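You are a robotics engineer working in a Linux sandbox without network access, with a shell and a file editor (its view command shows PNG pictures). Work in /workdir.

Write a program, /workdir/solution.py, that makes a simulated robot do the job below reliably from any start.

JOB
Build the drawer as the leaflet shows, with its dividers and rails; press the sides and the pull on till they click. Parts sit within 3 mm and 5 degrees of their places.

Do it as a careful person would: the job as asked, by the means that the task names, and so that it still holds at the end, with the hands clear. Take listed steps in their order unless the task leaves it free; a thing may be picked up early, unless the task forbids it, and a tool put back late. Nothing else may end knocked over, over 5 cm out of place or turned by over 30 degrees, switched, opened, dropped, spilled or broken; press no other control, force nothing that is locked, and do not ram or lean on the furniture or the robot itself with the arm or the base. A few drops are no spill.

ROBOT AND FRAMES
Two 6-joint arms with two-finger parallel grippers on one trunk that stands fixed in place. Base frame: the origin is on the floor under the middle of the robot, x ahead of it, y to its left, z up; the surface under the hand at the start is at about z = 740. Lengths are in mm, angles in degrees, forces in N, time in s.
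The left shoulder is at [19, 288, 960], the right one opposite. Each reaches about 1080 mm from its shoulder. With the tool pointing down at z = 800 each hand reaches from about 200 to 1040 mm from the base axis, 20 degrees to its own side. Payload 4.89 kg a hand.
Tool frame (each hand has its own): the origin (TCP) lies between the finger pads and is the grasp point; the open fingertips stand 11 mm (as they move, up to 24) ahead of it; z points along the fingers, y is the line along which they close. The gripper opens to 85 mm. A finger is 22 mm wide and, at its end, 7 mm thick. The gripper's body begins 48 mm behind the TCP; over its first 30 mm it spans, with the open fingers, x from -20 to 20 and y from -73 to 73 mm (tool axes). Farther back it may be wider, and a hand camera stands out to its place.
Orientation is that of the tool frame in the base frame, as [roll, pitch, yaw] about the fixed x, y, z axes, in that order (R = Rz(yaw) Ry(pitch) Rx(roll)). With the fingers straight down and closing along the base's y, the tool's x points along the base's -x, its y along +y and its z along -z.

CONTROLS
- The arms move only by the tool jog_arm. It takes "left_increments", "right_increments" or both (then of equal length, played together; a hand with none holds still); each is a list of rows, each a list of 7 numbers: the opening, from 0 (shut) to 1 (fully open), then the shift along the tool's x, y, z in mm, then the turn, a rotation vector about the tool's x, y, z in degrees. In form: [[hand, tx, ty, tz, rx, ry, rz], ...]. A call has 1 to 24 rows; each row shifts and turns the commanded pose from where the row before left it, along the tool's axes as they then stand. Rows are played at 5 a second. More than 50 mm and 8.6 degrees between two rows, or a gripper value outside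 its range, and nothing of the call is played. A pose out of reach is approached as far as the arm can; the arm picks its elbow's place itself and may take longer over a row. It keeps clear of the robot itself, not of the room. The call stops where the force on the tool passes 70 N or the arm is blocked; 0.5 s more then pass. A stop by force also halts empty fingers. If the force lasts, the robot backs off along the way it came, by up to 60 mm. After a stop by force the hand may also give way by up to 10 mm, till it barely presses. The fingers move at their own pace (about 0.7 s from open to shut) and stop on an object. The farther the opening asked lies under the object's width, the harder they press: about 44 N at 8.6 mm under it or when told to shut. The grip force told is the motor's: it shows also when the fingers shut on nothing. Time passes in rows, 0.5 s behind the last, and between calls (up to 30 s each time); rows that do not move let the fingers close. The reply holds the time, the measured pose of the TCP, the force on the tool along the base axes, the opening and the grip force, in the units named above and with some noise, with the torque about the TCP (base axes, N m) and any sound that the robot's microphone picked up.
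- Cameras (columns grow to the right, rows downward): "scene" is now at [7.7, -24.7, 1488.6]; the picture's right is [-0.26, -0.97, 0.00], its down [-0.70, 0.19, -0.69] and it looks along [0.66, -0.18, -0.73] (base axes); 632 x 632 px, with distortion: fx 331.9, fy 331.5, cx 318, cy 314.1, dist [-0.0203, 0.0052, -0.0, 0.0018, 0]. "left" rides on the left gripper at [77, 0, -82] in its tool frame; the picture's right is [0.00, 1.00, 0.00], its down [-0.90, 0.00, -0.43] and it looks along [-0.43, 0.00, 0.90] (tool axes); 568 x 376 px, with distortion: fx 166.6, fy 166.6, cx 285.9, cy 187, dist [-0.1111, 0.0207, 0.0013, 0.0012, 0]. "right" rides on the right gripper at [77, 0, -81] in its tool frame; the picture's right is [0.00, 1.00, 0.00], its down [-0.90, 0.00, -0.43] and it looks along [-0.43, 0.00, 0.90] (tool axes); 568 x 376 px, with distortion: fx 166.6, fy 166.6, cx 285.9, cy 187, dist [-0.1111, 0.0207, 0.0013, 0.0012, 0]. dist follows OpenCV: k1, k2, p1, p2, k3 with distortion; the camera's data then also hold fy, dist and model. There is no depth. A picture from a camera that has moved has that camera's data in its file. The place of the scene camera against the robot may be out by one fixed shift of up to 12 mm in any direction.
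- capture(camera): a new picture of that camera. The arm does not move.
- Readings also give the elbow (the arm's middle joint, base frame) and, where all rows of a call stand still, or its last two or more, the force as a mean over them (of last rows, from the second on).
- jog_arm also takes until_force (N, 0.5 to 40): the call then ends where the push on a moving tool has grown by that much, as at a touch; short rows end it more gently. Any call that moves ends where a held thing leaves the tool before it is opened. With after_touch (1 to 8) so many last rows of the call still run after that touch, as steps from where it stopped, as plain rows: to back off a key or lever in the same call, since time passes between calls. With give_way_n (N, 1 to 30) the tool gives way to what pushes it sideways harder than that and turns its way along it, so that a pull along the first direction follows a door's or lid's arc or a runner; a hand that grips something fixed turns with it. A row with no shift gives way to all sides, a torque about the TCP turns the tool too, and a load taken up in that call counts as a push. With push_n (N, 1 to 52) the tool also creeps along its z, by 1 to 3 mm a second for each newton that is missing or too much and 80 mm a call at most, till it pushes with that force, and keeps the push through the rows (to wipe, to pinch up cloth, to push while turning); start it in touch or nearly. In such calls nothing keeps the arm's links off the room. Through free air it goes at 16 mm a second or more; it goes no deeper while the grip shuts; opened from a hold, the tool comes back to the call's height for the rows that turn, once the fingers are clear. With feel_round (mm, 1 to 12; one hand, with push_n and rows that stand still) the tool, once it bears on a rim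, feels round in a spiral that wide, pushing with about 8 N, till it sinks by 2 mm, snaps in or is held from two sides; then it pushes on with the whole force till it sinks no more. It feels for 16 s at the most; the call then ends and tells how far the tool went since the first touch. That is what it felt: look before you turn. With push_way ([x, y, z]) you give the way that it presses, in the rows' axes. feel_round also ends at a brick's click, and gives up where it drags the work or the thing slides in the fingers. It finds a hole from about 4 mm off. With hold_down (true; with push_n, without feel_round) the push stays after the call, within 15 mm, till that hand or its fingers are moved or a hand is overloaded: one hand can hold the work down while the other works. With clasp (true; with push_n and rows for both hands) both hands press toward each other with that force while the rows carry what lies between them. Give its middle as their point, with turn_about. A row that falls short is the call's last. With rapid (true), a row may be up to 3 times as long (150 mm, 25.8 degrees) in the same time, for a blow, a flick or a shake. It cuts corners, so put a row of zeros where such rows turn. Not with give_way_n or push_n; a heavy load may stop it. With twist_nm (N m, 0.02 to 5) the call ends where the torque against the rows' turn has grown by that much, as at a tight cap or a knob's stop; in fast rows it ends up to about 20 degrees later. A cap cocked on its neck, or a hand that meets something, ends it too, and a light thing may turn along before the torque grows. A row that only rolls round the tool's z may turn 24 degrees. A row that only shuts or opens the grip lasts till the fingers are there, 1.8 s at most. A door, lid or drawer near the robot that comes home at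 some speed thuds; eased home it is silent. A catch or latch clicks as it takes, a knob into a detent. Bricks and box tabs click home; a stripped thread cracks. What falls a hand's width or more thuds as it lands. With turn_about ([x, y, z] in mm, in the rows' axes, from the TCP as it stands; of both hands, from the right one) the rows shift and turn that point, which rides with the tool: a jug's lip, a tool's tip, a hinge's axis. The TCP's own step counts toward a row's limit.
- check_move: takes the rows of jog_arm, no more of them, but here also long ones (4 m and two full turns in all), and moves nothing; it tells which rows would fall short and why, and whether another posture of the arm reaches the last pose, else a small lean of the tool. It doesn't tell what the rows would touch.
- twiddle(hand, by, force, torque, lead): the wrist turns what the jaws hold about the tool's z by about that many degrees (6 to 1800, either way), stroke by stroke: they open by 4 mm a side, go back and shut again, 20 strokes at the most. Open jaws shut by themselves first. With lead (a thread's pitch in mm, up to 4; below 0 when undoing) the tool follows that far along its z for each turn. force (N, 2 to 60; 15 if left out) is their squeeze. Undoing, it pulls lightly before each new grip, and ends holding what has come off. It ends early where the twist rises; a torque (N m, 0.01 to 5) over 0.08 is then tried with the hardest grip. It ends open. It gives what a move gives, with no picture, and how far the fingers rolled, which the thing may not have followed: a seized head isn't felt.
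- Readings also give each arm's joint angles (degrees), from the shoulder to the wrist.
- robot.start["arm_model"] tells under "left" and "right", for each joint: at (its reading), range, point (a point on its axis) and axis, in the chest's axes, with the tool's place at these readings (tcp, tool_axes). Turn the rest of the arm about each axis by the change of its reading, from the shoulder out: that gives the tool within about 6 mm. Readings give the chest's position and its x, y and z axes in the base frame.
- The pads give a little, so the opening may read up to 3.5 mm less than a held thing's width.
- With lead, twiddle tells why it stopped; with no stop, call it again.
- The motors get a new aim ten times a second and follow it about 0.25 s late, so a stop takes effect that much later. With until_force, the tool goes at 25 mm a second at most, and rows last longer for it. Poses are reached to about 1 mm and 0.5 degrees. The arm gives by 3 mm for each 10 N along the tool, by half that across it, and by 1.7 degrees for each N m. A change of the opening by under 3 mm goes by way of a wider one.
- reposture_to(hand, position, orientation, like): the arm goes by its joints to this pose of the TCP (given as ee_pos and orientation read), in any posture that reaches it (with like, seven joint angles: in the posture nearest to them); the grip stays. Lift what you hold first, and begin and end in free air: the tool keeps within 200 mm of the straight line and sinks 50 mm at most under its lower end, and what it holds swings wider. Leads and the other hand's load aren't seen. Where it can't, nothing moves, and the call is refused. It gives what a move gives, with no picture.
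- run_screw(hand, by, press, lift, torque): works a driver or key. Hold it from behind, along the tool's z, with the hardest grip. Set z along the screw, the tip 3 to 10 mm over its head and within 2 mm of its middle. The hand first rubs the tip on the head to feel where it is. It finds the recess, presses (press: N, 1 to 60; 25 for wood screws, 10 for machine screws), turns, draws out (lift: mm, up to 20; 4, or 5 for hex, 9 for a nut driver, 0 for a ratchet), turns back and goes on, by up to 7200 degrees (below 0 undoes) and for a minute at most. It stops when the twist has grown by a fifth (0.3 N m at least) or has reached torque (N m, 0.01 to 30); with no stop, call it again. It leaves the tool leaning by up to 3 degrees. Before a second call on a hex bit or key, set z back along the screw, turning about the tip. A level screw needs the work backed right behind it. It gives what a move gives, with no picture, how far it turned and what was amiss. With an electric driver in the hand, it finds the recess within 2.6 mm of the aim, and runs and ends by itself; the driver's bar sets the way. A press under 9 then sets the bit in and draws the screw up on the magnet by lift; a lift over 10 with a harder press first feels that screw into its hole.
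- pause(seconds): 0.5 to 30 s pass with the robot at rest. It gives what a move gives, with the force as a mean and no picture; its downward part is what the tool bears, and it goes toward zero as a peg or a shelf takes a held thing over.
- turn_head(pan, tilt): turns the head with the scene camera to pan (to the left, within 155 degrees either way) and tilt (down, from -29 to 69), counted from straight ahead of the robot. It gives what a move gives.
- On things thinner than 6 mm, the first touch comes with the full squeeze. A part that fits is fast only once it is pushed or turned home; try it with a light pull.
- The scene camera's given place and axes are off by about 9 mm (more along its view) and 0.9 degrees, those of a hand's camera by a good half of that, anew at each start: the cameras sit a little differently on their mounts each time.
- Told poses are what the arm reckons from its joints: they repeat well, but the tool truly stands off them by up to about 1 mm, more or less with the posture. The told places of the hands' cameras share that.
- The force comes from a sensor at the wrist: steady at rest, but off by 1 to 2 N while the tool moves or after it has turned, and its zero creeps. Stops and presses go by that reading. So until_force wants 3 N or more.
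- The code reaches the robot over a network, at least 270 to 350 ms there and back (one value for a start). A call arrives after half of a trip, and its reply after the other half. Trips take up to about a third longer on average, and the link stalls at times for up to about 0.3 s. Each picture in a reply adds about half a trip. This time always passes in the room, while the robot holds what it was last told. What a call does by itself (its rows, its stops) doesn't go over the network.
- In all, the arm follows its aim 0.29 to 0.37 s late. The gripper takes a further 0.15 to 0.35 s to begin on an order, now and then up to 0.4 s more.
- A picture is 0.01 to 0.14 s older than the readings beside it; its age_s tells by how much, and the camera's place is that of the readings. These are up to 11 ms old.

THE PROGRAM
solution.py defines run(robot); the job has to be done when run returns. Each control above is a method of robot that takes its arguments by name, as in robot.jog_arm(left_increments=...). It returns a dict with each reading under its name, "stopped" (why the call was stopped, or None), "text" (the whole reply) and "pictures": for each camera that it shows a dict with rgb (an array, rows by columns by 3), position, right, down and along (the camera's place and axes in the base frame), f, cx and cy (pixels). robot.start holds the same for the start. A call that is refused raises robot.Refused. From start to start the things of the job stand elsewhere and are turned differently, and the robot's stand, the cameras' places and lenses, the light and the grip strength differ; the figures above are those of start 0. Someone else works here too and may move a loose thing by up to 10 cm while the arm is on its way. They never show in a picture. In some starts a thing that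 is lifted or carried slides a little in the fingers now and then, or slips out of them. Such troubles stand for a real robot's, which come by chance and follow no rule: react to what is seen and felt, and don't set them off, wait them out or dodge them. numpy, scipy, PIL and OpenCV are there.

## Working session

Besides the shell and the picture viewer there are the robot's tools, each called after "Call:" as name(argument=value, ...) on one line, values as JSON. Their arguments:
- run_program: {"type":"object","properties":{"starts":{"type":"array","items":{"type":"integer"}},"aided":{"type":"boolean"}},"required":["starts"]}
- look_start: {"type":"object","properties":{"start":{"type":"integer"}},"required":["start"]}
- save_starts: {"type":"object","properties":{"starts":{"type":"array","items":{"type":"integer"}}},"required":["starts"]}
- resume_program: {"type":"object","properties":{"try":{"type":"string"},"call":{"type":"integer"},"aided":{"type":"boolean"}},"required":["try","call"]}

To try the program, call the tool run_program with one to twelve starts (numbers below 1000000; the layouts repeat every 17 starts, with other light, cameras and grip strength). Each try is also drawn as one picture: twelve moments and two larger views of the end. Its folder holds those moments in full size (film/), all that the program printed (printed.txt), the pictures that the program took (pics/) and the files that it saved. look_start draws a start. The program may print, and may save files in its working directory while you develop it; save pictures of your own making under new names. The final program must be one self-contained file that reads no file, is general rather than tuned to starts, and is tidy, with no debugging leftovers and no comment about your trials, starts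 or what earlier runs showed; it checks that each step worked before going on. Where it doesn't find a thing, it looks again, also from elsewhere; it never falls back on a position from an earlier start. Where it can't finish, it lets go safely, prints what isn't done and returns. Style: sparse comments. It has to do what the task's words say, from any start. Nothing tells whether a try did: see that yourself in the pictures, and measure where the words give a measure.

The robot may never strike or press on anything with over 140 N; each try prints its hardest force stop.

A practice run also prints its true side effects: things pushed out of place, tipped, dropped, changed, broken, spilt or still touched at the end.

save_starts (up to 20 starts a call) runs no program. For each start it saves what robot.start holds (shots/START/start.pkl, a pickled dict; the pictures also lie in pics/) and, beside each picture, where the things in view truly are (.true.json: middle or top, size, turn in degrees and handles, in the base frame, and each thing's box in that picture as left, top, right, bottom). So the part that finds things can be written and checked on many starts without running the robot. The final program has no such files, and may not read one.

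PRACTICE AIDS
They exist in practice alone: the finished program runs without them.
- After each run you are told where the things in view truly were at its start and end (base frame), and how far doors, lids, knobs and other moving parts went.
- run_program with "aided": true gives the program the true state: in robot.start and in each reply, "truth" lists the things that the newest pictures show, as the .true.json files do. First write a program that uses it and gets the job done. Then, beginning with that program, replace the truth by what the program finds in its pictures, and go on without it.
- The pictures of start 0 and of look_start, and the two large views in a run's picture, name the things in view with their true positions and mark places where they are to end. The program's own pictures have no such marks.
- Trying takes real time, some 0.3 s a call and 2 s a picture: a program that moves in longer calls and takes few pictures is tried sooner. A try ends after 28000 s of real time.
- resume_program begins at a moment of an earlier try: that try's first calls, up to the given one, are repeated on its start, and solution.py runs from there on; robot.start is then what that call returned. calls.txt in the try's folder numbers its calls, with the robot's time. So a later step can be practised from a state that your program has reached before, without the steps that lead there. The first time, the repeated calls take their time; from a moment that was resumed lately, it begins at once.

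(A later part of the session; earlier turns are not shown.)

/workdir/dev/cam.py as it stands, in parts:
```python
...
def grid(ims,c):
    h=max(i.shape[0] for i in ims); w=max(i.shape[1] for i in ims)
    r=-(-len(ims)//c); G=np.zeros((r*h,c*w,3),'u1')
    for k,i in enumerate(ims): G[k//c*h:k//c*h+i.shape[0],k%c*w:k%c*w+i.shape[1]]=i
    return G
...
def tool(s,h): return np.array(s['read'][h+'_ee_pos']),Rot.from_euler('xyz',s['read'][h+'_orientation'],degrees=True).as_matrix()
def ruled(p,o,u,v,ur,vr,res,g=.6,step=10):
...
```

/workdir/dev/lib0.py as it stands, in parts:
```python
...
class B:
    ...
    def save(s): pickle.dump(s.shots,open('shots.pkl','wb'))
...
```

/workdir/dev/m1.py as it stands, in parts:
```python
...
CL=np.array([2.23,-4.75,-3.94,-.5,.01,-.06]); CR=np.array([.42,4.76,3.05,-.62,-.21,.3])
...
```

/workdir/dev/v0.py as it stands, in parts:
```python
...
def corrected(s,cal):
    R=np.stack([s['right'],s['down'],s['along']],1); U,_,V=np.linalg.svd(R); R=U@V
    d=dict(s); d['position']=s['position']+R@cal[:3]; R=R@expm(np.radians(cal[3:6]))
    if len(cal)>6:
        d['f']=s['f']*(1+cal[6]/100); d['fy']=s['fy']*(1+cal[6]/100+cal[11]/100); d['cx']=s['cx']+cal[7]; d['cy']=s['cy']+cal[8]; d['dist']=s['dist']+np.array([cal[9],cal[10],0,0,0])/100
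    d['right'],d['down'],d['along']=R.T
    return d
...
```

```bash
cd /workdir; head -18 runs/009_start0/printed.txt; python3 - <<'E'
import sys; sys.path.insert(0,'dev')
from m1 import *
S=pickle.load(open('runs/009_start0/shots.pkl','rb'))
ims=[]
for i in (1,2,3,4,6):
    p,R=tool(S[i],'right'); s=corrected(S[i],CL)
    ims.append(ruled(s,p,R[:,1],R[:,2],(-90,90),(-150,35),.33,.55))
p,R=tool(S[7],'right'); s=corrected(S[7],CL)
ims.append(ruled(s,p,R[:,0],R[:,2],(-60,120),(-150,35),.33,.55))
save('a',grid(ims,3))
E
```

```text
start [ 0.5  0.3 -0.3] [ 0.1  0.1 -0. ] [-0.4, -0.3, 0.2] 4.1
[0, 0, 0, 0, 0, 0]x1{} [ 0.4  0.4 -0.3] [-0.   0.1 -0. ] [-0.7, -0.3, 0.0] 5.2
[0, 0, 0, 0, 0, 0]x1{} [ 0.4  0.4 -0.3] [-0.   0.1 -0. ] [-0.6, -0.3, -0.1] 6.3
pause [ 0.4  0.4 -0.3] [-0.   0.1 -0. ] [-0.5, -0.2, -0.1] 8.2
[0, 0.3, 0, 0, 0, 0]x1{} [ 0.4  0.4 -0.3] [-0.   0.1 -0. ] [-0.6, 0.0, 0.1] 9.3
[0, 0.3, 0, 0, 0, 0]x1{} [ 0.4  0.4 -0.3] [-0.   0.1 -0. ] [-0.9, -0.4, 0.1] 10.4
[0, 0.3, 0, 0, 0, 0]x1{} [ 0.6  1.5 -0.5] [-0.   0.1 -0. ] [-0.4, -0.2, 0.0] 11.6
[0, 0.3, 0, 0, 0, 0]x1{} [ 0.6  1.5 -0.5] [-0.   0.1 -0. ] [-0.2, 0.2, 0.1] 12.7
[0, 0.3, 0, 0, 0, 0]x1{} [ 0.6  1.5 -0.5] [-0.   0.1 -0. ] [-0.2, -0.1, 0.1] 13.8
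[0, -0.3, 0, 0, 0, 0]x2{} [ 0.6  1.5 -0.5] [-0.   0.1 -0. ] [-0.2, -0.3, -0.2] 15.2
[0, -0.3, 0, 0, 0, 0]x2{} [ 0.6  1.5 -0.5] [-0.   0.1 -0. ] [-0.2, 0.1, 0.2] 16.5
[0, -0.3, 0, 0, 0, 0]x2{} [ 0.6  1.5 -0.5] [-0.   0.1 -0. ] [-0.7, 0.0, 0.0] 17.8
[0, 0, 0, 0, 0, 0.1]x1{} [ 0.6  1.5 -0.5] [-0.   0.1 -0. ] [-0.5, 0.0, 0.1] 19.0
[0, 0, 0, 0, 0, 0.1]x1{} [ 0.6  1.5 -0.5] [-0.   0.1 -0. ] [-0.3, 0.0, 0.0] 20.1
[0, 0, 0, 0, 0, 0.1]x1{} [ 0.6  1.5 -0.5] [-0.   0.1 -0. ] [-0.3, 0.3, -0.1] 21.2
[0, 0, 2, 0, 0, 0]x1{} [ 0.5  0.7 -2. ] [-0.  0. -0.] [0.0, -0.1, -0.5] 22.4
[0, 0, 2, 0, 0, 0]x1{} [ 0.5  0.6 -4.2] [-0.  0. -0.] [-0.2, 0.0, -0.1] 23.5
[0, 0, 2, 0, 0, 0]x1{} [ 0.5  0.5 -6.2] [-0.  0. -0.] [0.2, 0.0, -0.1] 24.6
```

View /workdir/view/a.png

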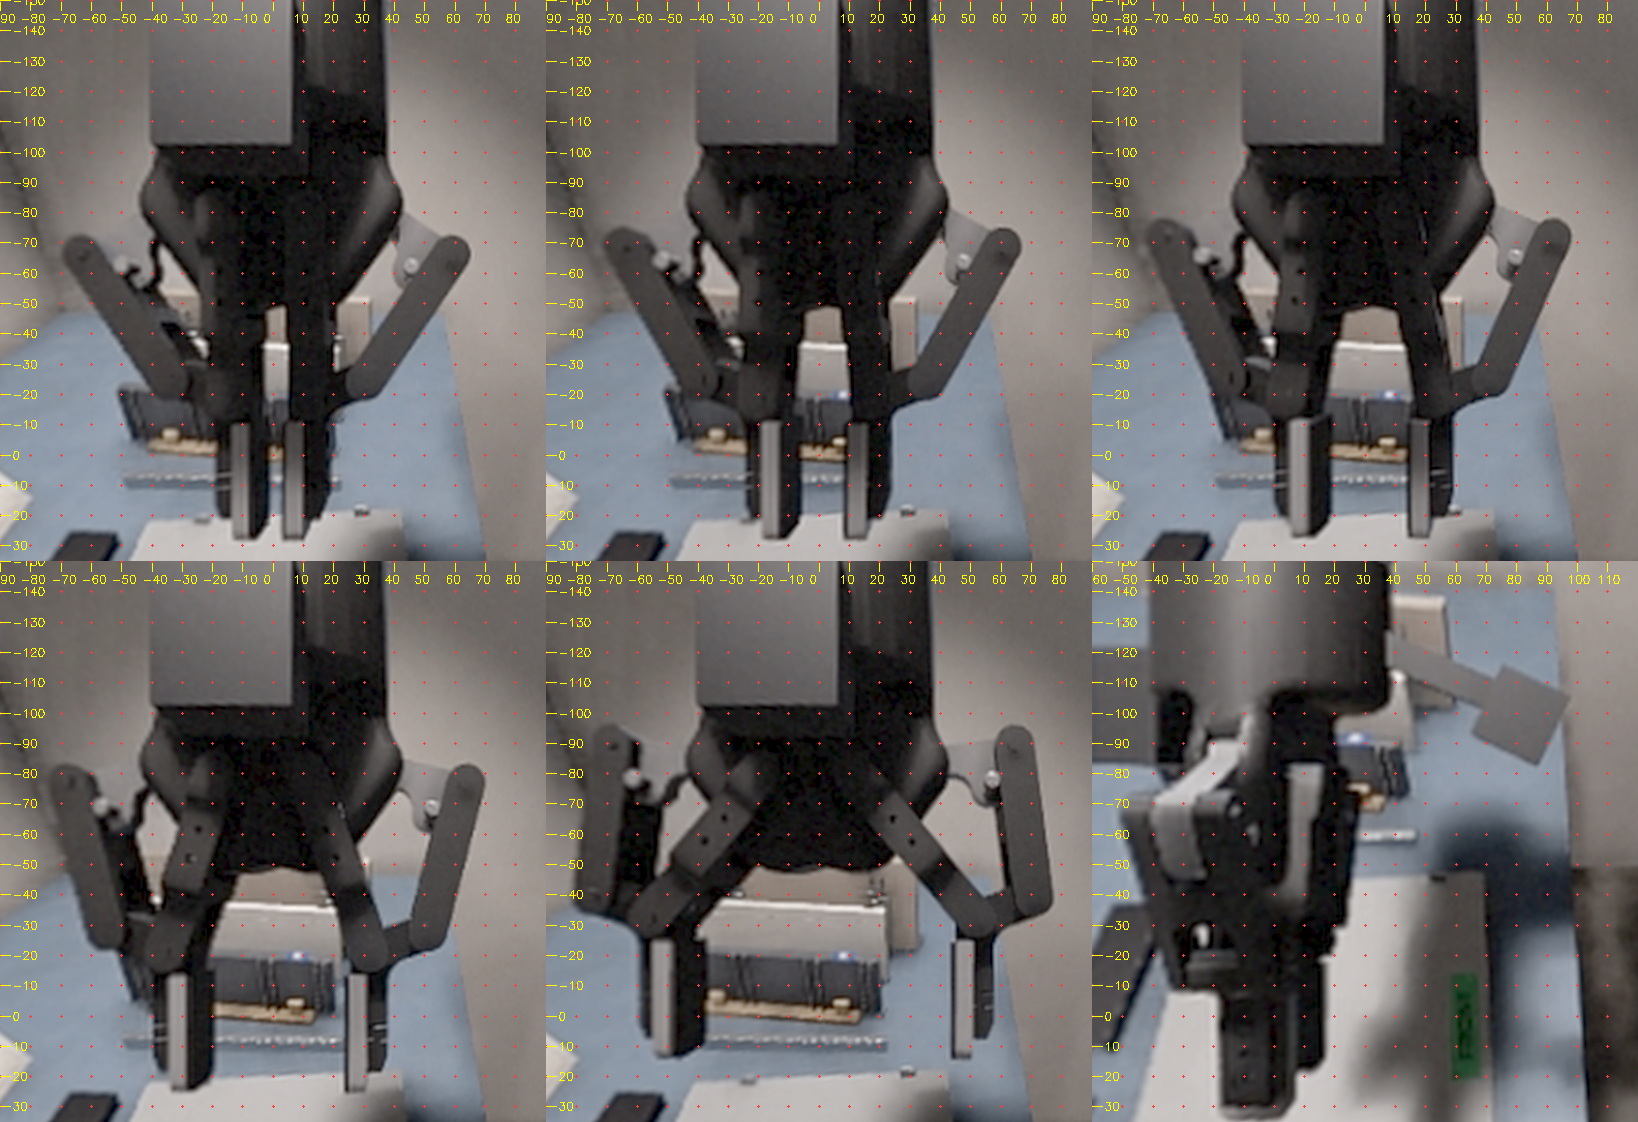

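```bash
mkdir -p /workdir/dev/src; cd /workdir/dev; cat > src/00_head.py <<'E'
"""Builds the drawer of the leaflet: sides, back, dividers, front, rails, pull."""
import itertools

import cv2
import numpy as np
from scipy.spatial.transform import Rotation

TABLE = 740.0
UP = np.array([0.0, 0.0, 1.0])
DOWN = np.diag([-1.0, 1.0, -1.0])


class Trouble(Exception):
    pass


def turn(degrees):
    return Rotation.from_rotvec(np.array(degrees, float), degrees=True).as_matrix()


def turn_of(matrix):
    return Rotation.from_matrix(matrix).as_rotvec(degrees=True)


def wrap(degrees):
    return (degrees + 180.0) % 360.0 - 180.0


def unit(v):
    return v / np.linalg.norm(v, axis=-1, keepdims=True)


class Pose:
    def __init__(self, p=(0, 0, 0), R=np.eye(3)):
        self.p, self.R = np.array(p, float), R

    @staticmethod
    def flat(x, y, z, yaw):
        return Pose((x, y, z), turn((0, 0, yaw)))

    def __mul__(self, other):
        return Pose(self(other.p), self.R @ other.R)

    def __call__(self, points):
        return np.asarray(points, float) @ self.R.T + self.p

    def inv(self):
        return Pose(-self.p @ self.R, self.R.T)

    def shifted(self, by):
        return Pose(self.p + by, self.R)

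    def raised(self, by):
        return self.shifted(UP * by)

    def toward(self, other, share):
        return Pose(self.p + share * (other.p - self.p), self.R @ turn(share * turn_of(self.R.T @ other.R)))

    @property
    def yaw(self):
        return float(np.degrees(np.arctan2(self.R[1, 0], self.R[0, 0])))


E
cat > src/20_arm.py <<'E'
def aimed(p, yaw, lean=(0, 0)):
    """A tool pose pointing down, turned by yaw, its tip swung toward lean (degrees along x and y)."""
    return Pose(p, turn((lean[1], -lean[0], 0)) @ turn((0, 0, yaw)) @ DOWN)


def yaw_and_lean(pose):
    z = pose.R[:, 2]
    side = np.hypot(z[0], z[1])
    lean = z[:2] * np.degrees(np.arctan2(side, -z[2])) / max(side, 1e-9)
    return Pose(R=turn((-lean[1], lean[0], 0)) @ pose.R @ DOWN).yaw, lean


class Arm:
    def __init__(self, robot, side):
        self.robot, self.side = robot, side
        start = robot.start
        model = start["arm_model"][side]
        point = np.array(model["point"]) + start["chest position"]
        hinge = np.array(model["axis"][1])
        in_plane = lambda v: np.linalg.norm(v - hinge * (v @ hinge))
        self.base = point[0]
        self.stretch = in_plane(point[3] - point[1]) + in_plane(point[4] - point[3])
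        self.offset = (point[6] - point[0]) @ hinge
        self.wrist = np.hypot(*(point[6] - point[5])[:2])
        self.hand = point[5][2] - model["tcp"][2] - start["chest position"][2]
        self.opening = 1.0
        self.lens = Pose()
        self.mounts = []
        self.read(start)
        self.aim = self.pose

    def read(self, reply):
        get = lambda name: reply[f"{self.side}_{name}"]
        self.reply = reply
        self.pose = Pose(get("ee_pos"), Rotation.from_euler("xyz", get("orientation"), degrees=True).as_matrix())
        self.force = np.array(get("force"), float)
        self.torque = np.array(get("wrist_torque"), float)
        self.gap = get("finger_gap")

    def posture(self, pose):
        """Reach to spare (mm), bearing of the arm's plane and roll of the last joint at this tool pose."""
        z = pose.R[:, 2]
        w = pose.p - self.hand * z - self.base
        bearing = np.arctan2(w[1], w[0]) - np.arcsin(np.clip(self.offset / np.hypot(w[0], w[1]), -1, 1))
        hinge = np.array([-np.sin(bearing), np.cos(bearing), 0.0])
        out = unit(np.cross(z, hinge))
        spare = self.stretch - np.linalg.norm(w - self.offset * hinge - self.wrist * out)
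        roll = np.degrees(np.arctan2(out @ pose.R[:, 1], -out @ pose.R[:, 0]))
        return spare, np.degrees(bearing), roll

    def reaches(self, pose, spare=6.0):
        left, _, roll = self.posture(pose)
        return left >= spare and abs(roll) < 168 and np.hypot(*(pose.p - self.base)[:2]) > 280

    def drawn_in(self, pose, spare=12.0):
        for _ in range(12):
            short = spare - self.posture(pose)[0]
            if short <= 0:
                break
            pose = pose.shifted(unit((self.base - pose.p) * [1, 1, 0]) * (short + 0.5))
        return pose

    def unwound(self, pose):
        yaw, lean = yaw_and_lean(pose)
        _, bearing, roll = self.posture(pose)
        return np.r_[pose.p, bearing + roll + wrap(yaw - bearing - roll), lean]

    def route(self, goals, step=40.0, start=None):
        """Poses from here through the goals, turning the way the wrist's stops allow."""
        poses, here = [], start or self.aim
        for goal in goals:
            a, b = self.unwound(here), self.unwound(goal)
            angle = abs(b[3] - a[3]) + np.linalg.norm(b[4:] - a[4:])
            n = int(max(1, np.ceil(np.linalg.norm(b[:3] - a[:3]) / step), np.ceil(angle / 7.5)))
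            for k in range(1, n):
                v = a + (b - a) * k / n
                poses.append(self.drawn_in(aimed(v[:3], v[3], v[4:]), 4.0))
            poses.append(goal)
            here = goal
        return poses

    def play(self, poses, **options):
        """Plays the poses as rows; tells whether the arm got through them unstopped."""
        rows, here = [], self.aim
        for pose in poses:
            n = int(np.ceil(max(np.linalg.norm(pose.p - here.p) / 48, np.linalg.norm(turn_of(here.R.T @ pose.R)) / 8.4, 1)))
            between = [here.toward(pose, k / n) for k in range(1, n)]
            for there in between + [pose]:
                step = here.inv() * there
                rows.append(([float(v) for v in (self.opening, *step.p, *turn_of(step.R))], there))
                here = there
        for i in range(0, len(rows), 24):
            batch = rows[i:i + 24]
            self.read(self.robot.jog_arm(**{f"{self.side}_increments": [r for r, _ in batch]}, **options))
            if self.reply["stopped"] or "out of reach" in self.reply["text"]:
                self.aim = self.pose
                return False
            self.aim = batch[-1][1]
        return True

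    def settle(self):
        """Lets the aim follow the readings; for a hand in free air."""
        far = np.linalg.norm(self.pose.p - self.aim.p) > 2.5
        self.aim = self.aim.toward(self.pose, 1.0 if far else 0.5)

    def go(self, *goals, step=40.0):
        for _ in range(2):
            done = self.play(self.route(goals, step) + [goals[-1]])
            self.settle()
            if self.reply["stopped"]:
                raise Trouble(f"the {self.side} arm was stopped: {self.reply['stopped']}")
            if done and np.linalg.norm(self.pose.p - goals[-1].p) < 5:
                return
            goals = goals[-1:]
        raise Trouble(f"the {self.side} arm does not get to {goals[-1].p.round()}")

    def grip(self, gap, rows=4):
        self.opening = float(np.clip(gap / 85.0, 0, 1))
        self.play([self.aim] * rows)

    def park(self):
        here = self.aim
        high = self.drawn_in(here.raised(max(0.0, TABLE + 260 - here.p[2])))
        self.go(high, aimed((self.base[0] + 330, self.base[1], TABLE + 360), 0))

    def look(self):
        picture = self.robot.capture(camera=self.side)["pictures"][self.side]
        view = View(picture, self)
        self.mounts.append(self.pose.inv() * view.told)
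        mount = Pose(np.median([m.p for m in self.mounts], 0),
                     turn(np.median([turn_of(m.R) for m in self.mounts], 0)))
        self.pose = view.tool = view.told * mount.inv()
        return view


E
cat > ex2.py <<'E'
import pickle
class View:
    def __init__(s,p,arm=None):
        R=np.stack([p['right'],p['down'],p['along']],1); U,_,V=np.linalg.svd(R)
        s.told=Pose(p['position'],U@V); s.p=p
        LOG.append(dict(p,side=arm.side if arm else None,gap=arm.gap if arm else None,tool=(arm.pose.p,arm.pose.R) if arm else None))
LOG=[]
def run(robot):
    arms=[Arm(robot,s) for s in('left','right')]
    for a in arms: a.park()
    r=robot.capture(camera='scene'); View(r['pictures']['scene']); truth=[r['truth']]
    c=np.array([t for t in robot.start['truth'] if t['name']=='drawer bottom'][0]['centre'])
    for a in arms:
        b=a.posture(aimed(c,0))[1]
        for roll,lean,height,along,across in ((0,0,300,-30,0),(-100,0,210,0,60),(-140,0,330,30,-70),(100,0,220,0,-60),(140,0,330,-40,70),(0,22,250,-130,0)):
            R=aimed((0,0,0),b+roll,turn((0,0,b))[:2,0]*lean)
            cam=np.r_[c[:2],TABLE+height+60]+turn((0,0,b))@[along,across,0]
            a.go(a.drawn_in(R.shifted(cam-R((77,0,-81))),25)); a.look()
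        out=1 if a.side=='left' else -1
        b0=np.degrees(np.arctan2(c[1],c[0]))
        for along,across in((130,170),(-60,270),(130,400),(-30,520)):
            cam=np.r_[c[:2],TABLE+380]+turn((0,0,b0*.7))@[along,out*across,0]
            b=a.posture(aimed(cam,0))[1]
            R=aimed((0,0,0),b0*.7)
            a.go(a.drawn_in(R.shifted(cam-R((77,0,-81))),25)); a.look()
        a.park()
    pickle.dump(LOG,open('shots.pkl','wb'))
E
cat src/00_head.py src/20_arm.py ex2.py > ../solution.py; cd ..; python3 - <<'E'
import pickle,numpy as np
exec(open('solution.py').read())
class R: start=pickle.load(open('shots/0/start.pkl','rb'))
for s in('left','right'):
    a=Arm(R,s); print(a.base,a.stretch,a.offset,a.wrist,a.hand,a.posture(a.pose),a.unwound(a.pose),a.posture(aimed(a.pose.p,60)),a.unwound(aimed(a.pose.p,-170,(10,5))))
a=Arm(R,'left');print(a.posture(aimed([714.1,-196.4,932.8],0)), aimed((0,0,0),30,(10,0)).R[:,2])
E
```

```text
[ 60.1 420.  960.2] 816.9512319085383 -134.00459999999998 99.94598541212152 242.10000000000014 (np.float64(288.7178443119152), np.float64(-17.361708593012402), np.float64(-17.261733321869567)) [ 5.45700000e+02  1.28200000e+02  9.93500000e+02 -1.00000000e-01
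  1.74532837e-04  9.99998477e-02] (np.float64(288.93532419785436), np.float64(-17.31971129908437), np.float64(-77.31971129908436)) [545.7 128.2 993.5 190.   10.    5. ]
[  60.1 -420.   960.2] 816.9754783209138 134.01129000000003 99.96264302228109 242.20000000000005 (np.float64(293.61651714937136), np.float64(-3.307290870692641), np.float64(-3.3072858445837507)) [ 5.95000000e+02 -3.16700000e+02  1.01830000e+03  7.10542736e-15
 -1.00000000e-01  7.00446639e-15] (np.float64(294.0670174623458), np.float64(-3.3099369952280004), np.float64(-63.30993699522799)) [ 595.  -316.7 1018.3  190.    10.     5. ]
(np.float64(-0.45809994685555466), np.float64(-34.729413123392526), np.float64(-34.729413123392526)) [ 0.17364818  0.         -0.98480775]
```

```bash
cd /workdir && ls -la . dev dev/src runs && cat dev/src/00_head.py dev/src/20_arm.py dev/ex2.py
```

```text
.:
total 44
drwxr-xr-x  8 agent agent 4096 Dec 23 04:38 .
drwxr-xr-x 22 root  root  4096 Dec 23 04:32 ..
drwxr-xr-x  3 agent agent 4096 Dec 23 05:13 dev
drwxr-xr-x  2 agent agent 4096 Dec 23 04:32 pics
drwxr-xr-x 10 agent agent 4096 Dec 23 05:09 runs
drwxr-xr-x 19 agent agent 4096 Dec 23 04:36 shots
-rw-r--r--  1 agent agent 8905 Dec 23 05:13 solution.py
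drwxr-xr-x  3 agent agent 4096 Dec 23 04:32 start0
drwxr-xr-x  2 agent agent 4096 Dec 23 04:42 view

dev:
total 40
drwxr-xr-x 3 agent agent 4096 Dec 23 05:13 .
drwxr-xr-x 8 agent agent 4096 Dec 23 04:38 ..
-rw-r--r-- 1 agent agent 1287 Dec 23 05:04 cal0.py
-rw-r--r-- 1 agent agent 1880 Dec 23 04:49 cam.py
-rw-r--r-- 1 agent agent 1438 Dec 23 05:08 ex1.py
-rw-r--r-- 1 agent agent 1459 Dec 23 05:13 ex2.py
-rw-r--r-- 1 agent agent 2953 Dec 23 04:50 lib0.py
-rw-r--r-- 1 agent agent 2446 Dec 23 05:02 m1.py
drwxr-xr-x 2 agent agent 4096 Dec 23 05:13 src
-rw-r--r-- 1 agent agent 2019 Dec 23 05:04 v0.py

dev/src:
total 20
drwxr-xr-x 2 agent agent 4096 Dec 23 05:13 .
drwxr-xr-x 3 agent agent 4096 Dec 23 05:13 ..
-rw-r--r-- 1 agent agent 1465 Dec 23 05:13 00_head.py
-rw-r--r-- 1 agent agent 5981 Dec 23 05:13 20_arm.py

runs:
total 40
drwxr-xr-x 10 agent agent 4096 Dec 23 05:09 .
drwxr-xr-x  8 agent agent 4096 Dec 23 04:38 ..
drwxr-xr-x  3 agent agent 4096 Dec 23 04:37 002_start2
drwxr-xr-x  4 agent agent 4096 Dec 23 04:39 003_start0
drwxr-xr-x  4 agent agent 4096 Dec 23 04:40 004_start0
drwxr-xr-x  4 agent agent 4096 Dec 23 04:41 005_start0
drwxr-xr-x  4 agent agent 4096 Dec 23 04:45 006_start0
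drwxr-xr-x  4 agent agent 4096 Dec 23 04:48 007_start0
drwxr-xr-x  4 agent agent 4096 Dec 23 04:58 008_start0
drwxr-xr-x  4 agent agent 4096 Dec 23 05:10 009_start0
"""Builds the drawer of the leaflet: sides, back, dividers, front, rails, pull."""
import itertools

import cv2
import numpy as np
from scipy.spatial.transform import Rotation

TABLE = 740.0
UP = np.array([0.0, 0.0, 1.0])
DOWN = np.diag([-1.0, 1.0, -1.0])


class Trouble(Exception):
    pass


def turn(degrees):
    return Rotation.from_rotvec(np.array(degrees, float), degrees=True).as_matrix()


def turn_of(matrix):
    return Rotation.from_matrix(matrix).as_rotvec(degrees=True)


def wrap(degrees):
    return (degrees + 180.0) % 360.0 - 180.0


def unit(v):
    return v / np.linalg.norm(v, axis=-1, keepdims=True)


class Pose:
    def __init__(self, p=(0, 0, 0), R=np.eye(3)):
        self.p, self.R = np.array(p, float), R

    @staticmethod
    def flat(x, y, z, yaw):
        return Pose((x, y, z), turn((0, 0, yaw)))

    def __mul__(self, other):
        return Pose(self(other.p), self.R @ other.R)

    def __call__(self, points):
        return np.asarray(points, float) @ self.R.T + self.p

    def inv(self):
        return Pose(-self.p @ self.R, self.R.T)

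    def shifted(self, by):
        return Pose(self.p + by, self.R)

    def raised(self, by):
        return self.shifted(UP * by)

    def toward(self, other, share):
        return Pose(self.p + share * (other.p - self.p), self.R @ turn(share * turn_of(self.R.T @ other.R)))

    @property
    def yaw(self):
        return float(np.degrees(np.arctan2(self.R[1, 0], self.R[0, 0])))


def aimed(p, yaw, lean=(0, 0)):
    """A tool pose pointing down, turned by yaw, its tip swung toward lean (degrees along x and y)."""
    return Pose(p, turn((lean[1], -lean[0], 0)) @ turn((0, 0, yaw)) @ DOWN)


def yaw_and_lean(pose):
    z = pose.R[:, 2]
    side = np.hypot(z[0], z[1])
    lean = z[:2] * np.degrees(np.arctan2(side, -z[2])) / max(side, 1e-9)
    return Pose(R=turn((-lean[1], lean[0], 0)) @ pose.R @ DOWN).yaw, lean


class Arm:
    def __init__(self, robot, side):
        self.robot, self.side = robot, side
        start = robot.start
        model = start["arm_model"][side]
        point = np.array(model["point"]) + start["chest position"]
        hinge = np.array(model["axis"][1])
        in_plane = lambda v: np.linalg.norm(v - hinge * (v @ hinge))
        self.base = point[0]
        self.stretch = in_plane(point[3] - point[1]) + in_plane(point[4] - point[3])
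        self.offset = (point[6] - point[0]) @ hinge
        self.wrist = np.hypot(*(point[6] - point[5])[:2])
        self.hand = point[5][2] - model["tcp"][2] - start["chest position"][2]
        self.opening = 1.0
        self.lens = Pose()
        self.mounts = []
        self.read(start)
        self.aim = self.pose

    def read(self, reply):
        get = lambda name: reply[f"{self.side}_{name}"]
        self.reply = reply
        self.pose = Pose(get("ee_pos"), Rotation.from_euler("xyz", get("orientation"), degrees=True).as_matrix())
        self.force = np.array(get("force"), float)
        self.torque = np.array(get("wrist_torque"), float)
        self.gap = get("finger_gap")

    def posture(self, pose):
        """Reach to spare (mm), bearing of the arm's plane and roll of the last joint at this tool pose."""
        z = pose.R[:, 2]
        w = pose.p - self.hand * z - self.base
        bearing = np.arctan2(w[1], w[0]) - np.arcsin(np.clip(self.offset / np.hypot(w[0], w[1]), -1, 1))
        hinge = np.array([-np.sin(bearing), np.cos(bearing), 0.0])
        out = unit(np.cross(z, hinge))
        spare = self.stretch - np.linalg.norm(w - self.offset * hinge - self.wrist * out)
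        roll = np.degrees(np.arctan2(out @ pose.R[:, 1], -out @ pose.R[:, 0]))
        return spare, np.degrees(bearing), roll

    def reaches(self, pose, spare=6.0):
        left, _, roll = self.posture(pose)
        return left >= spare and abs(roll) < 168 and np.hypot(*(pose.p - self.base)[:2]) > 280

    def drawn_in(self, pose, spare=12.0):
        for _ in range(12):
            short = spare - self.posture(pose)[0]
            if short <= 0:
                break
            pose = pose.shifted(unit((self.base - pose.p) * [1, 1, 0]) * (short + 0.5))
        return pose

    def unwound(self, pose):
        yaw, lean = yaw_and_lean(pose)
        _, bearing, roll = self.posture(pose)
        return np.r_[pose.p, bearing + roll + wrap(yaw - bearing - roll), lean]

    def route(self, goals, step=40.0, start=None):
        """Poses from here through the goals, turning the way the wrist's stops allow."""
        poses, here = [], start or self.aim
        for goal in goals:
            a, b = self.unwound(here), self.unwound(goal)
            angle = abs(b[3] - a[3]) + np.linalg.norm(b[4:] - a[4:])
            n = int(max(1, np.ceil(np.linalg.norm(b[:3] - a[:3]) / step), np.ceil(angle / 7.5)))
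            for k in range(1, n):
                v = a + (b - a) * k / n
                poses.append(self.drawn_in(aimed(v[:3], v[3], v[4:]), 4.0))
            poses.append(goal)
            here = goal
        return poses

    def play(self, poses, **options):
        """Plays the poses as rows; tells whether the arm got through them unstopped."""
        rows, here = [], self.aim
        for pose in poses:
            n = int(np.ceil(max(np.linalg.norm(pose.p - here.p) / 48, np.linalg.norm(turn_of(here.R.T @ pose.R)) / 8.4, 1)))
            between = [here.toward(pose, k / n) for k in range(1, n)]
            for there in between + [pose]:
                step = here.inv() * there
                rows.append(([float(v) for v in (self.opening, *step.p, *turn_of(step.R))], there))
                here = there
        for i in range(0, len(rows), 24):
            batch = rows[i:i + 24]
            self.read(self.robot.jog_arm(**{f"{self.side}_increments": [r for r, _ in batch]}, **options))
            if self.reply["stopped"] or "out of reach" in self.reply["text"]:
                self.aim = self.pose
                return False
            self.aim = batch[-1][1]
        return True

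    def settle(self):
        """Lets the aim follow the readings; for a hand in free air."""
        far = np.linalg.norm(self.pose.p - self.aim.p) > 2.5
        self.aim = self.aim.toward(self.pose, 1.0 if far else 0.5)

    def go(self, *goals, step=40.0):
        for _ in range(2):
            done = self.play(self.route(goals, step) + [goals[-1]])
            self.settle()
            if self.reply["stopped"]:
                raise Trouble(f"the {self.side} arm was stopped: {self.reply['stopped']}")
            if done and np.linalg.norm(self.pose.p - goals[-1].p) < 5:
                return
            goals = goals[-1:]
        raise Trouble(f"the {self.side} arm does not get to {goals[-1].p.round()}")

    def grip(self, gap, rows=4):
        self.opening = float(np.clip(gap / 85.0, 0, 1))
        self.play([self.aim] * rows)

    def park(self):
        here = self.aim
        high = self.drawn_in(here.raised(max(0.0, TABLE + 260 - here.p[2])))
        self.go(high, aimed((self.base[0] + 330, self.base[1], TABLE + 360), 0))

    def look(self):
        picture = self.robot.capture(camera=self.side)["pictures"][self.side]
        view = View(picture, self)
        self.mounts.append(self.pose.inv() * view.told)
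        mount = Pose(np.median([m.p for m in self.mounts], 0),
                     turn(np.median([turn_of(m.R) for m in self.mounts], 0)))
        self.pose = view.tool = view.told * mount.inv()
        return view


import pickle
class View:
    def __init__(s,p,arm=None):
        R=np.stack([p['right'],p['down'],p['along']],1); U,_,V=np.linalg.svd(R)
        s.told=Pose(p['position'],U@V); s.p=p
        LOG.append(dict(p,side=arm.side if arm else None,gap=arm.gap if arm else None,tool=(arm.pose.p,arm.pose.R) if arm else None))
LOG=[]
def run(robot):
    arms=[Arm(robot,s) for s in('left','right')]
    for a in arms: a.park()
    r=robot.capture(camera='scene'); View(r['pictures']['scene']); truth=[r['truth']]
    c=np.array([t for t in robot.start['truth'] if t['name']=='drawer bottom'][0]['centre'])
    for a in arms:
        b=a.posture(aimed(c,0))[1]
        for roll,lean,height,along,across in ((0,0,300,-30,0),(-100,0,210,0,60),(-140,0,330,30,-70),(100,0,220,0,-60),(140,0,330,-40,70),(0,22,250,-130,0)):
            R=aimed((0,0,0),b+roll,turn((0,0,b))[:2,0]*lean)
            cam=np.r_[c[:2],TABLE+height+60]+turn((0,0,b))@[along,across,0]
            a.go(a.drawn_in(R.shifted(cam-R((77,0,-81))),25)); a.look()
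        out=1 if a.side=='left' else -1
        b0=np.degrees(np.arctan2(c[1],c[0]))
        for along,across in((130,170),(-60,270),(130,400),(-30,520)):
            cam=np.r_[c[:2],TABLE+380]+turn((0,0,b0*.7))@[along,out*across,0]
            b=a.posture(aimed(cam,0))[1]
            R=aimed((0,0,0),b0*.7)
            a.go(a.drawn_in(R.shifted(cam-R((77,0,-81))),25)); a.look()
        a.park()
    pickle.dump(LOG,open('shots.pkl','wb'))
```

```bash
cd /workdir && cat dev/cam.py dev/v0.py dev/cal0.py; cat shots/0/pics/000_scene.true.json | head -c 5000
```

```text
import numpy as np, cv2, pickle
def proj(p,X):
    X=np.asarray(X,float); d=X-p['position']
    z=d@p['along']; x=d@p['right']/z; y=d@p['down']/z
    k1,k2,p1,p2,k3=p['dist']; r2=x*x+y*y
    s=1+k1*r2+k2*r2*r2+k3*r2**3
    xd=x*s+2*p1*x*y+p2*(r2+2*x*x); yd=y*s+p1*(r2+2*y*y)+2*p2*x*y
    return np.stack([p['f']*xd+p['cx'],p['fy']*yd+p['cy']],-1),z
def rect(p,o,u,v,ur,vr,res):
    U,V=np.meshgrid(np.arange(*ur,res*np.sign(ur[1]-ur[0])),np.arange(*vr,res*np.sign(vr[1]-vr[0])))
    X=np.array(o)+U[...,None]*np.array(u)+V[...,None]*np.array(v)
    q,z=proj(p,X); q[z<1]=-1
    return cv2.remap(p['rgb'],q[...,0].astype('f4'),q[...,1].astype('f4'),cv2.INTER_LANCZOS4)
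def save(n,im): cv2.imwrite('/workdir/view/'+n+'.png',im[...,::-1] if im.ndim==3 else im)
def grid(ims,c):
    h=max(i.shape[0] for i in ims); w=max(i.shape[1] for i in ims)
    r=-(-len(ims)//c); G=np.zeros((r*h,c*w,3),'u1')
    for k,i in enumerate(ims): G[k//c*h:k//c*h+i.shape[0],k%c*w:k%c*w+i.shape[1]]=i
    return G
def gam(im,g=.6): return (255*(im/255.)**g).astype('u1')
from scipy.spatial.transform import Rotation as Rot
def tool(s,h): return np.array(s['read'][h+'_ee_pos']),Rot.from_euler('xyz',s['read'][h+'_orientation'],degrees=True).as_matrix()
def ruled(p,o,u,v,ur,vr,res,g=.6,step=10):
    im=gam(rect(p,o,u,v,ur,vr,res),g).copy()
    for a in np.arange(np.ceil(min(ur)/step)*step,max(ur),step):
        x=int(round(abs(a-ur[0])/res)); cv2.line(im,(x,0),(x,10),(255,255,0),1); cv2.putText(im,'%d'%a,(x-10,22),0,.38,(255,255,0),1)
        for b in np.arange(np.ceil(min(vr)/step)*step,max(vr),step):
            y=int(round(abs(b-vr[0])/res)); cv2.circle(im,(x,y),1,(255,60,60),-1)
    for b in np.arange(np.ceil(min(vr)/step)*step,max(vr),step):
        y=int(round(abs(b-vr[0])/res)); cv2.line(im,(0,y),(10,y),(255,255,0),1); cv2.putText(im,'%d'%b,(12,y+4),0,.38,(255,255,0),1)
    return im
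import numpy as np, cv2, pickle
from scipy.spatial.transform import Rotation as Rot
from cam import *
def expm(w): return Rot.from_rotvec(w).as_matrix()
def corrected(s,cal):
    R=np.stack([s['right'],s['down'],s['along']],1); U,_,V=np.linalg.svd(R); R=U@V
    d=dict(s); d['position']=s['position']+R@cal[:3]; R=R@expm(np.radians(cal[3:6]))
    if len(cal)>6:
        d['f']=s['f']*(1+cal[6]/100); d['fy']=s['fy']*(1+cal[6]/100+cal[11]/100); d['cx']=s['cx']+cal[7]; d['cy']=s['cy']+cal[8]; d['dist']=s['dist']+np.array([cal[9],cal[10],0,0,0])/100
    d['right'],d['down'],d['along']=R.T
    return d
def gmask(q):
    x=np.abs(q[:,0]-286); y=q[:,1]
    return (y<205)|((x<52)&(y<295))|((x>100)&(y<245))
def measure(s,P,Tn,S,mask=True):
    q,z=proj(s,P); q2,_=proj(s,P+Tn*.5); t=q2-q; t/=np.linalg.norm(t,axis=1)[:,None]; n=np.c_[-t[:,1],t[:,0]]
    d=(P-s['position']); ang=(d@s['along'])/np.linalg.norm(d,axis=1)
    ok=(ang>.45)&(q[:,0]>4)&(q[:,0]<563)&(q[:,1]>4)&(q[:,1]<371)
    if mask: ok&=gmask(q)
    o=np.arange(-S-1,S+1.01,.25); im=cv2.GaussianBlur(s['rgb'].astype('f4'),(0,0),.6); pr=0
    for k in(-1,0,1):
        G=q[:,None]+o[None,:,None]*n[:,None]+k*t[:,None]
        pr=pr+cv2.remap(im,G[...,0].astype('f4'),G[...,1].astype('f4'),cv2.INTER_CUBIC)/3
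    g=np.linalg.norm(pr[:,4:]-pr[:,:-4],axis=2); o=o[2:-2]
    k=np.argmax(g*np.exp(-o**2/2/(S*.7)**2),1).clip(1,len(o)-2); i=np.arange(len(k))
    for _ in range(4): k=(k+(g[i,k+1]>g[i,k])*1-(g[i,k-1]>g[i,k])*1).clip(1,len(o)-2)
    a,b,c=g[i,k-1],g[i,k],g[i,k+1]
    off=o[k]+.25*np.clip(.5*(a-c)/(a-2*b+c-1e-9),-1,1)
    ok&=b>6
    return q+off[:,None]*n,n,ok
def seg(a,b,step=4,m=3):
    a=np.array(a,float);b=np.array(b,float);L=np.linalg.norm(b-a);t=(b-a)/L
    u=np.linspace(m,L-m,max(2,int(L/step)))
    return a+u[:,None]*t,np.tile(t,(len(u),1))
def rectedges(x0,x1,y0,y1,z):
    c=[(x0,y0,z),(x1,y0,z),(x1,y1,z),(x0,y1,z)]
    E=[seg(c[i],c[(i+1)%4]) for i in range(4)]
    return np.vstack([e[0] for e in E]),np.vstack([e[1] for e in E])
import sys; sys.path.insert(0,'/workdir/dev')
from v0 import *; from lib0 import Rz
from scipy.optimize import least_squares
np.set_printoptions(suppress=True,linewidth=200,precision=2)
def calib(S,x0,sig,sz=.01,sw=.01):
    P,Tn=rectedges(-135,135,-125,125,0)
    x=np.r_[x0,756,0,0,np.zeros(12)]
    def W(x): return (P*[1+x[4]/270,1+x[5]/250,1])@Rz(x[2]).T+[x[0],x[1],x[3]]
    for Sr in(10,6,3,2,2,2):
        M=[measure(corrected(s,x[6:]),W(x),Tn@Rz(x[2]).T,Sr) for s in S]
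        def res(x): return np.concatenate([((proj(corrected(s,x[6:]),W(x))[0]-q)*n).sum(1)[ok] for s,(q,n,ok) in zip(S,M)])
        for it in range(3):
            w=1/np.sqrt(1+(res(x)/(Sr/6))**2)
            x=least_squares(lambda x:np.r_[res(x)*w,x[6:9]/4,x[9:12]/.5,x[12:]/np.array(sig),(x[3]-756)/sz,x[4:6]/sw],x,max_nfev=3).x
    print(x[:6],x[6:12],x[12:],np.median(np.abs(res(x))).round(3))
    return x
if __name__=='__main__':
  A=pickle.load(open('runs/006_start0/shots.pkl','rb'));B=pickle.load(open('runs/008_start0/shots.pkl','rb'))
  for S in(A[:19]+A[24:33],B[:9]+A[33:39]):
    e=1e-3
    calib(S,[690,-221,-86],[e]*6)
    calib(S,[690,-221,-86],[3,e,e,e,e,e])
    calib(S,[690,-221,-86],[3,3,3,e,e,e])
    calib(S,[690,-221,-86],[3,3,3,2,1,1])
    calib(S,[690,-221,-86],[3,3,3,2,1,1],5,5)
{"time_s": 0.0, "things": [{"name": "drawer bottom", "centre": [690.0, -221.0, 754.0], "size": [270.0, 250.0, 28.0], "yaw": -86.0, "tilt": 0, "foot_top_z": [740.0, 768.0], "box": [276, 281, 386, 361]}, {"name": "drawer back", "centre": [771.0, -534.0, 799.0], "size": [241.0, 12.0, 100.0], "yaw": -5.0, "tilt": 0, "foot_top_z": [749.0, 849.0], "box": [397, 244, 433, 307]}, {"name": "drawer front", "centre": [765.0, -596.0, 816.0], "size": [300.0, 34.0, 134.0], "yaw": -5.0, "tilt": 0, "foot_top_z": [749.0, 883.0], "box": [414, 224, 464, 312]}, {"name": "cross divider", "centre": [671.0, 37.0, 779.0], "size": [241.0, 8.0, 60.0], "yaw": 11.0, "tilt": 0, "foot_top_z": [749.0, 809.0], "box": [228, 297, 258, 369]}, {"name": "long divider", "centre": [653.0, 128.0, 779.0], "size": [228.0, 8.0, 60.0], "yaw": 11.0, "tilt": 0, "foot_top_z": [749.0, 809.0], "box": [197, 307, 224, 379]}, {"name": "cross divider", "centre": [662.0, 83.0, 779.0], "size": [241.0, 8.0, 60.0], "yaw": 11.0, "tilt":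 0, "foot_top_z": [749.0, 809.0], "box": [213, 302, 241, 375]}, {"name": "long divider", "centre": [645.0, 173.0, 779.0], "size": [228.0, 8.0, 60.0], "yaw": 11.0, "tilt": 0, "foot_top_z": [749.0, 809.0], "box": [182, 312, 206, 386]}, {"name": "gallery rail", "centre": [873.0, -65.0, 749.0], "size": [10.0, 237.0, 18.0], "yaw": 171.0, "tilt": 0, "foot_top_z": [740.0, 758.0], "box": [233, 283, 304, 293]}, {"name": "gallery rail", "centre": [760.0, -407.0, 749.0], "size": [10.0, 237.0, 18.0], "yaw": -91.0, "tilt": 0, "foot_top_z": [740.0, 758.0], "box": [363, 268, 392, 319]}, {"name": "left drawer side", "centre": [681.0, -15.0, 786.0], "size": [20.0, 250.0, 75.0], "yaw": -79.0, "tilt": 0, "foot_top_z": [749.0, 824.0], "box": [242, 288, 278, 364]}, {"name": "right drawer side", "centre": [776.0, -469.0, 786.0], "size": [20.0, 250.0, 75.0], "yaw": -95.0, "tilt": 0, "foot_top_z": [749.0, 824.0], "box": [379, 246, 412, 311]}, {"name": "edge pull", "centre": [873.0, -273.0, 749.0], "size": [120.0, 46.0, 19.0], "yaw": -92.0, "tilt": 0, "foot_top_z": [740.0, 759.0], "box": [310, 269, 347, 286]}, {"name": "board rack", "centre": [663.0, 81.0, 753.0], "size": [232.0, 200.0, 27.0], "yaw": -79.0, "tilt": 0, "foot_top_z": [740.0, 767.0], "box": [182, 312, 279, 386]}, {"name": "board rack", "centre": [770.0, -538.0, 753.0], "size": [176.0, 200.0, 27.0], "yaw": -95.0, "tilt": 0, "foot_top_z": [740.0, 767.0], "box": [378, 266, 439, 308]}]}
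```

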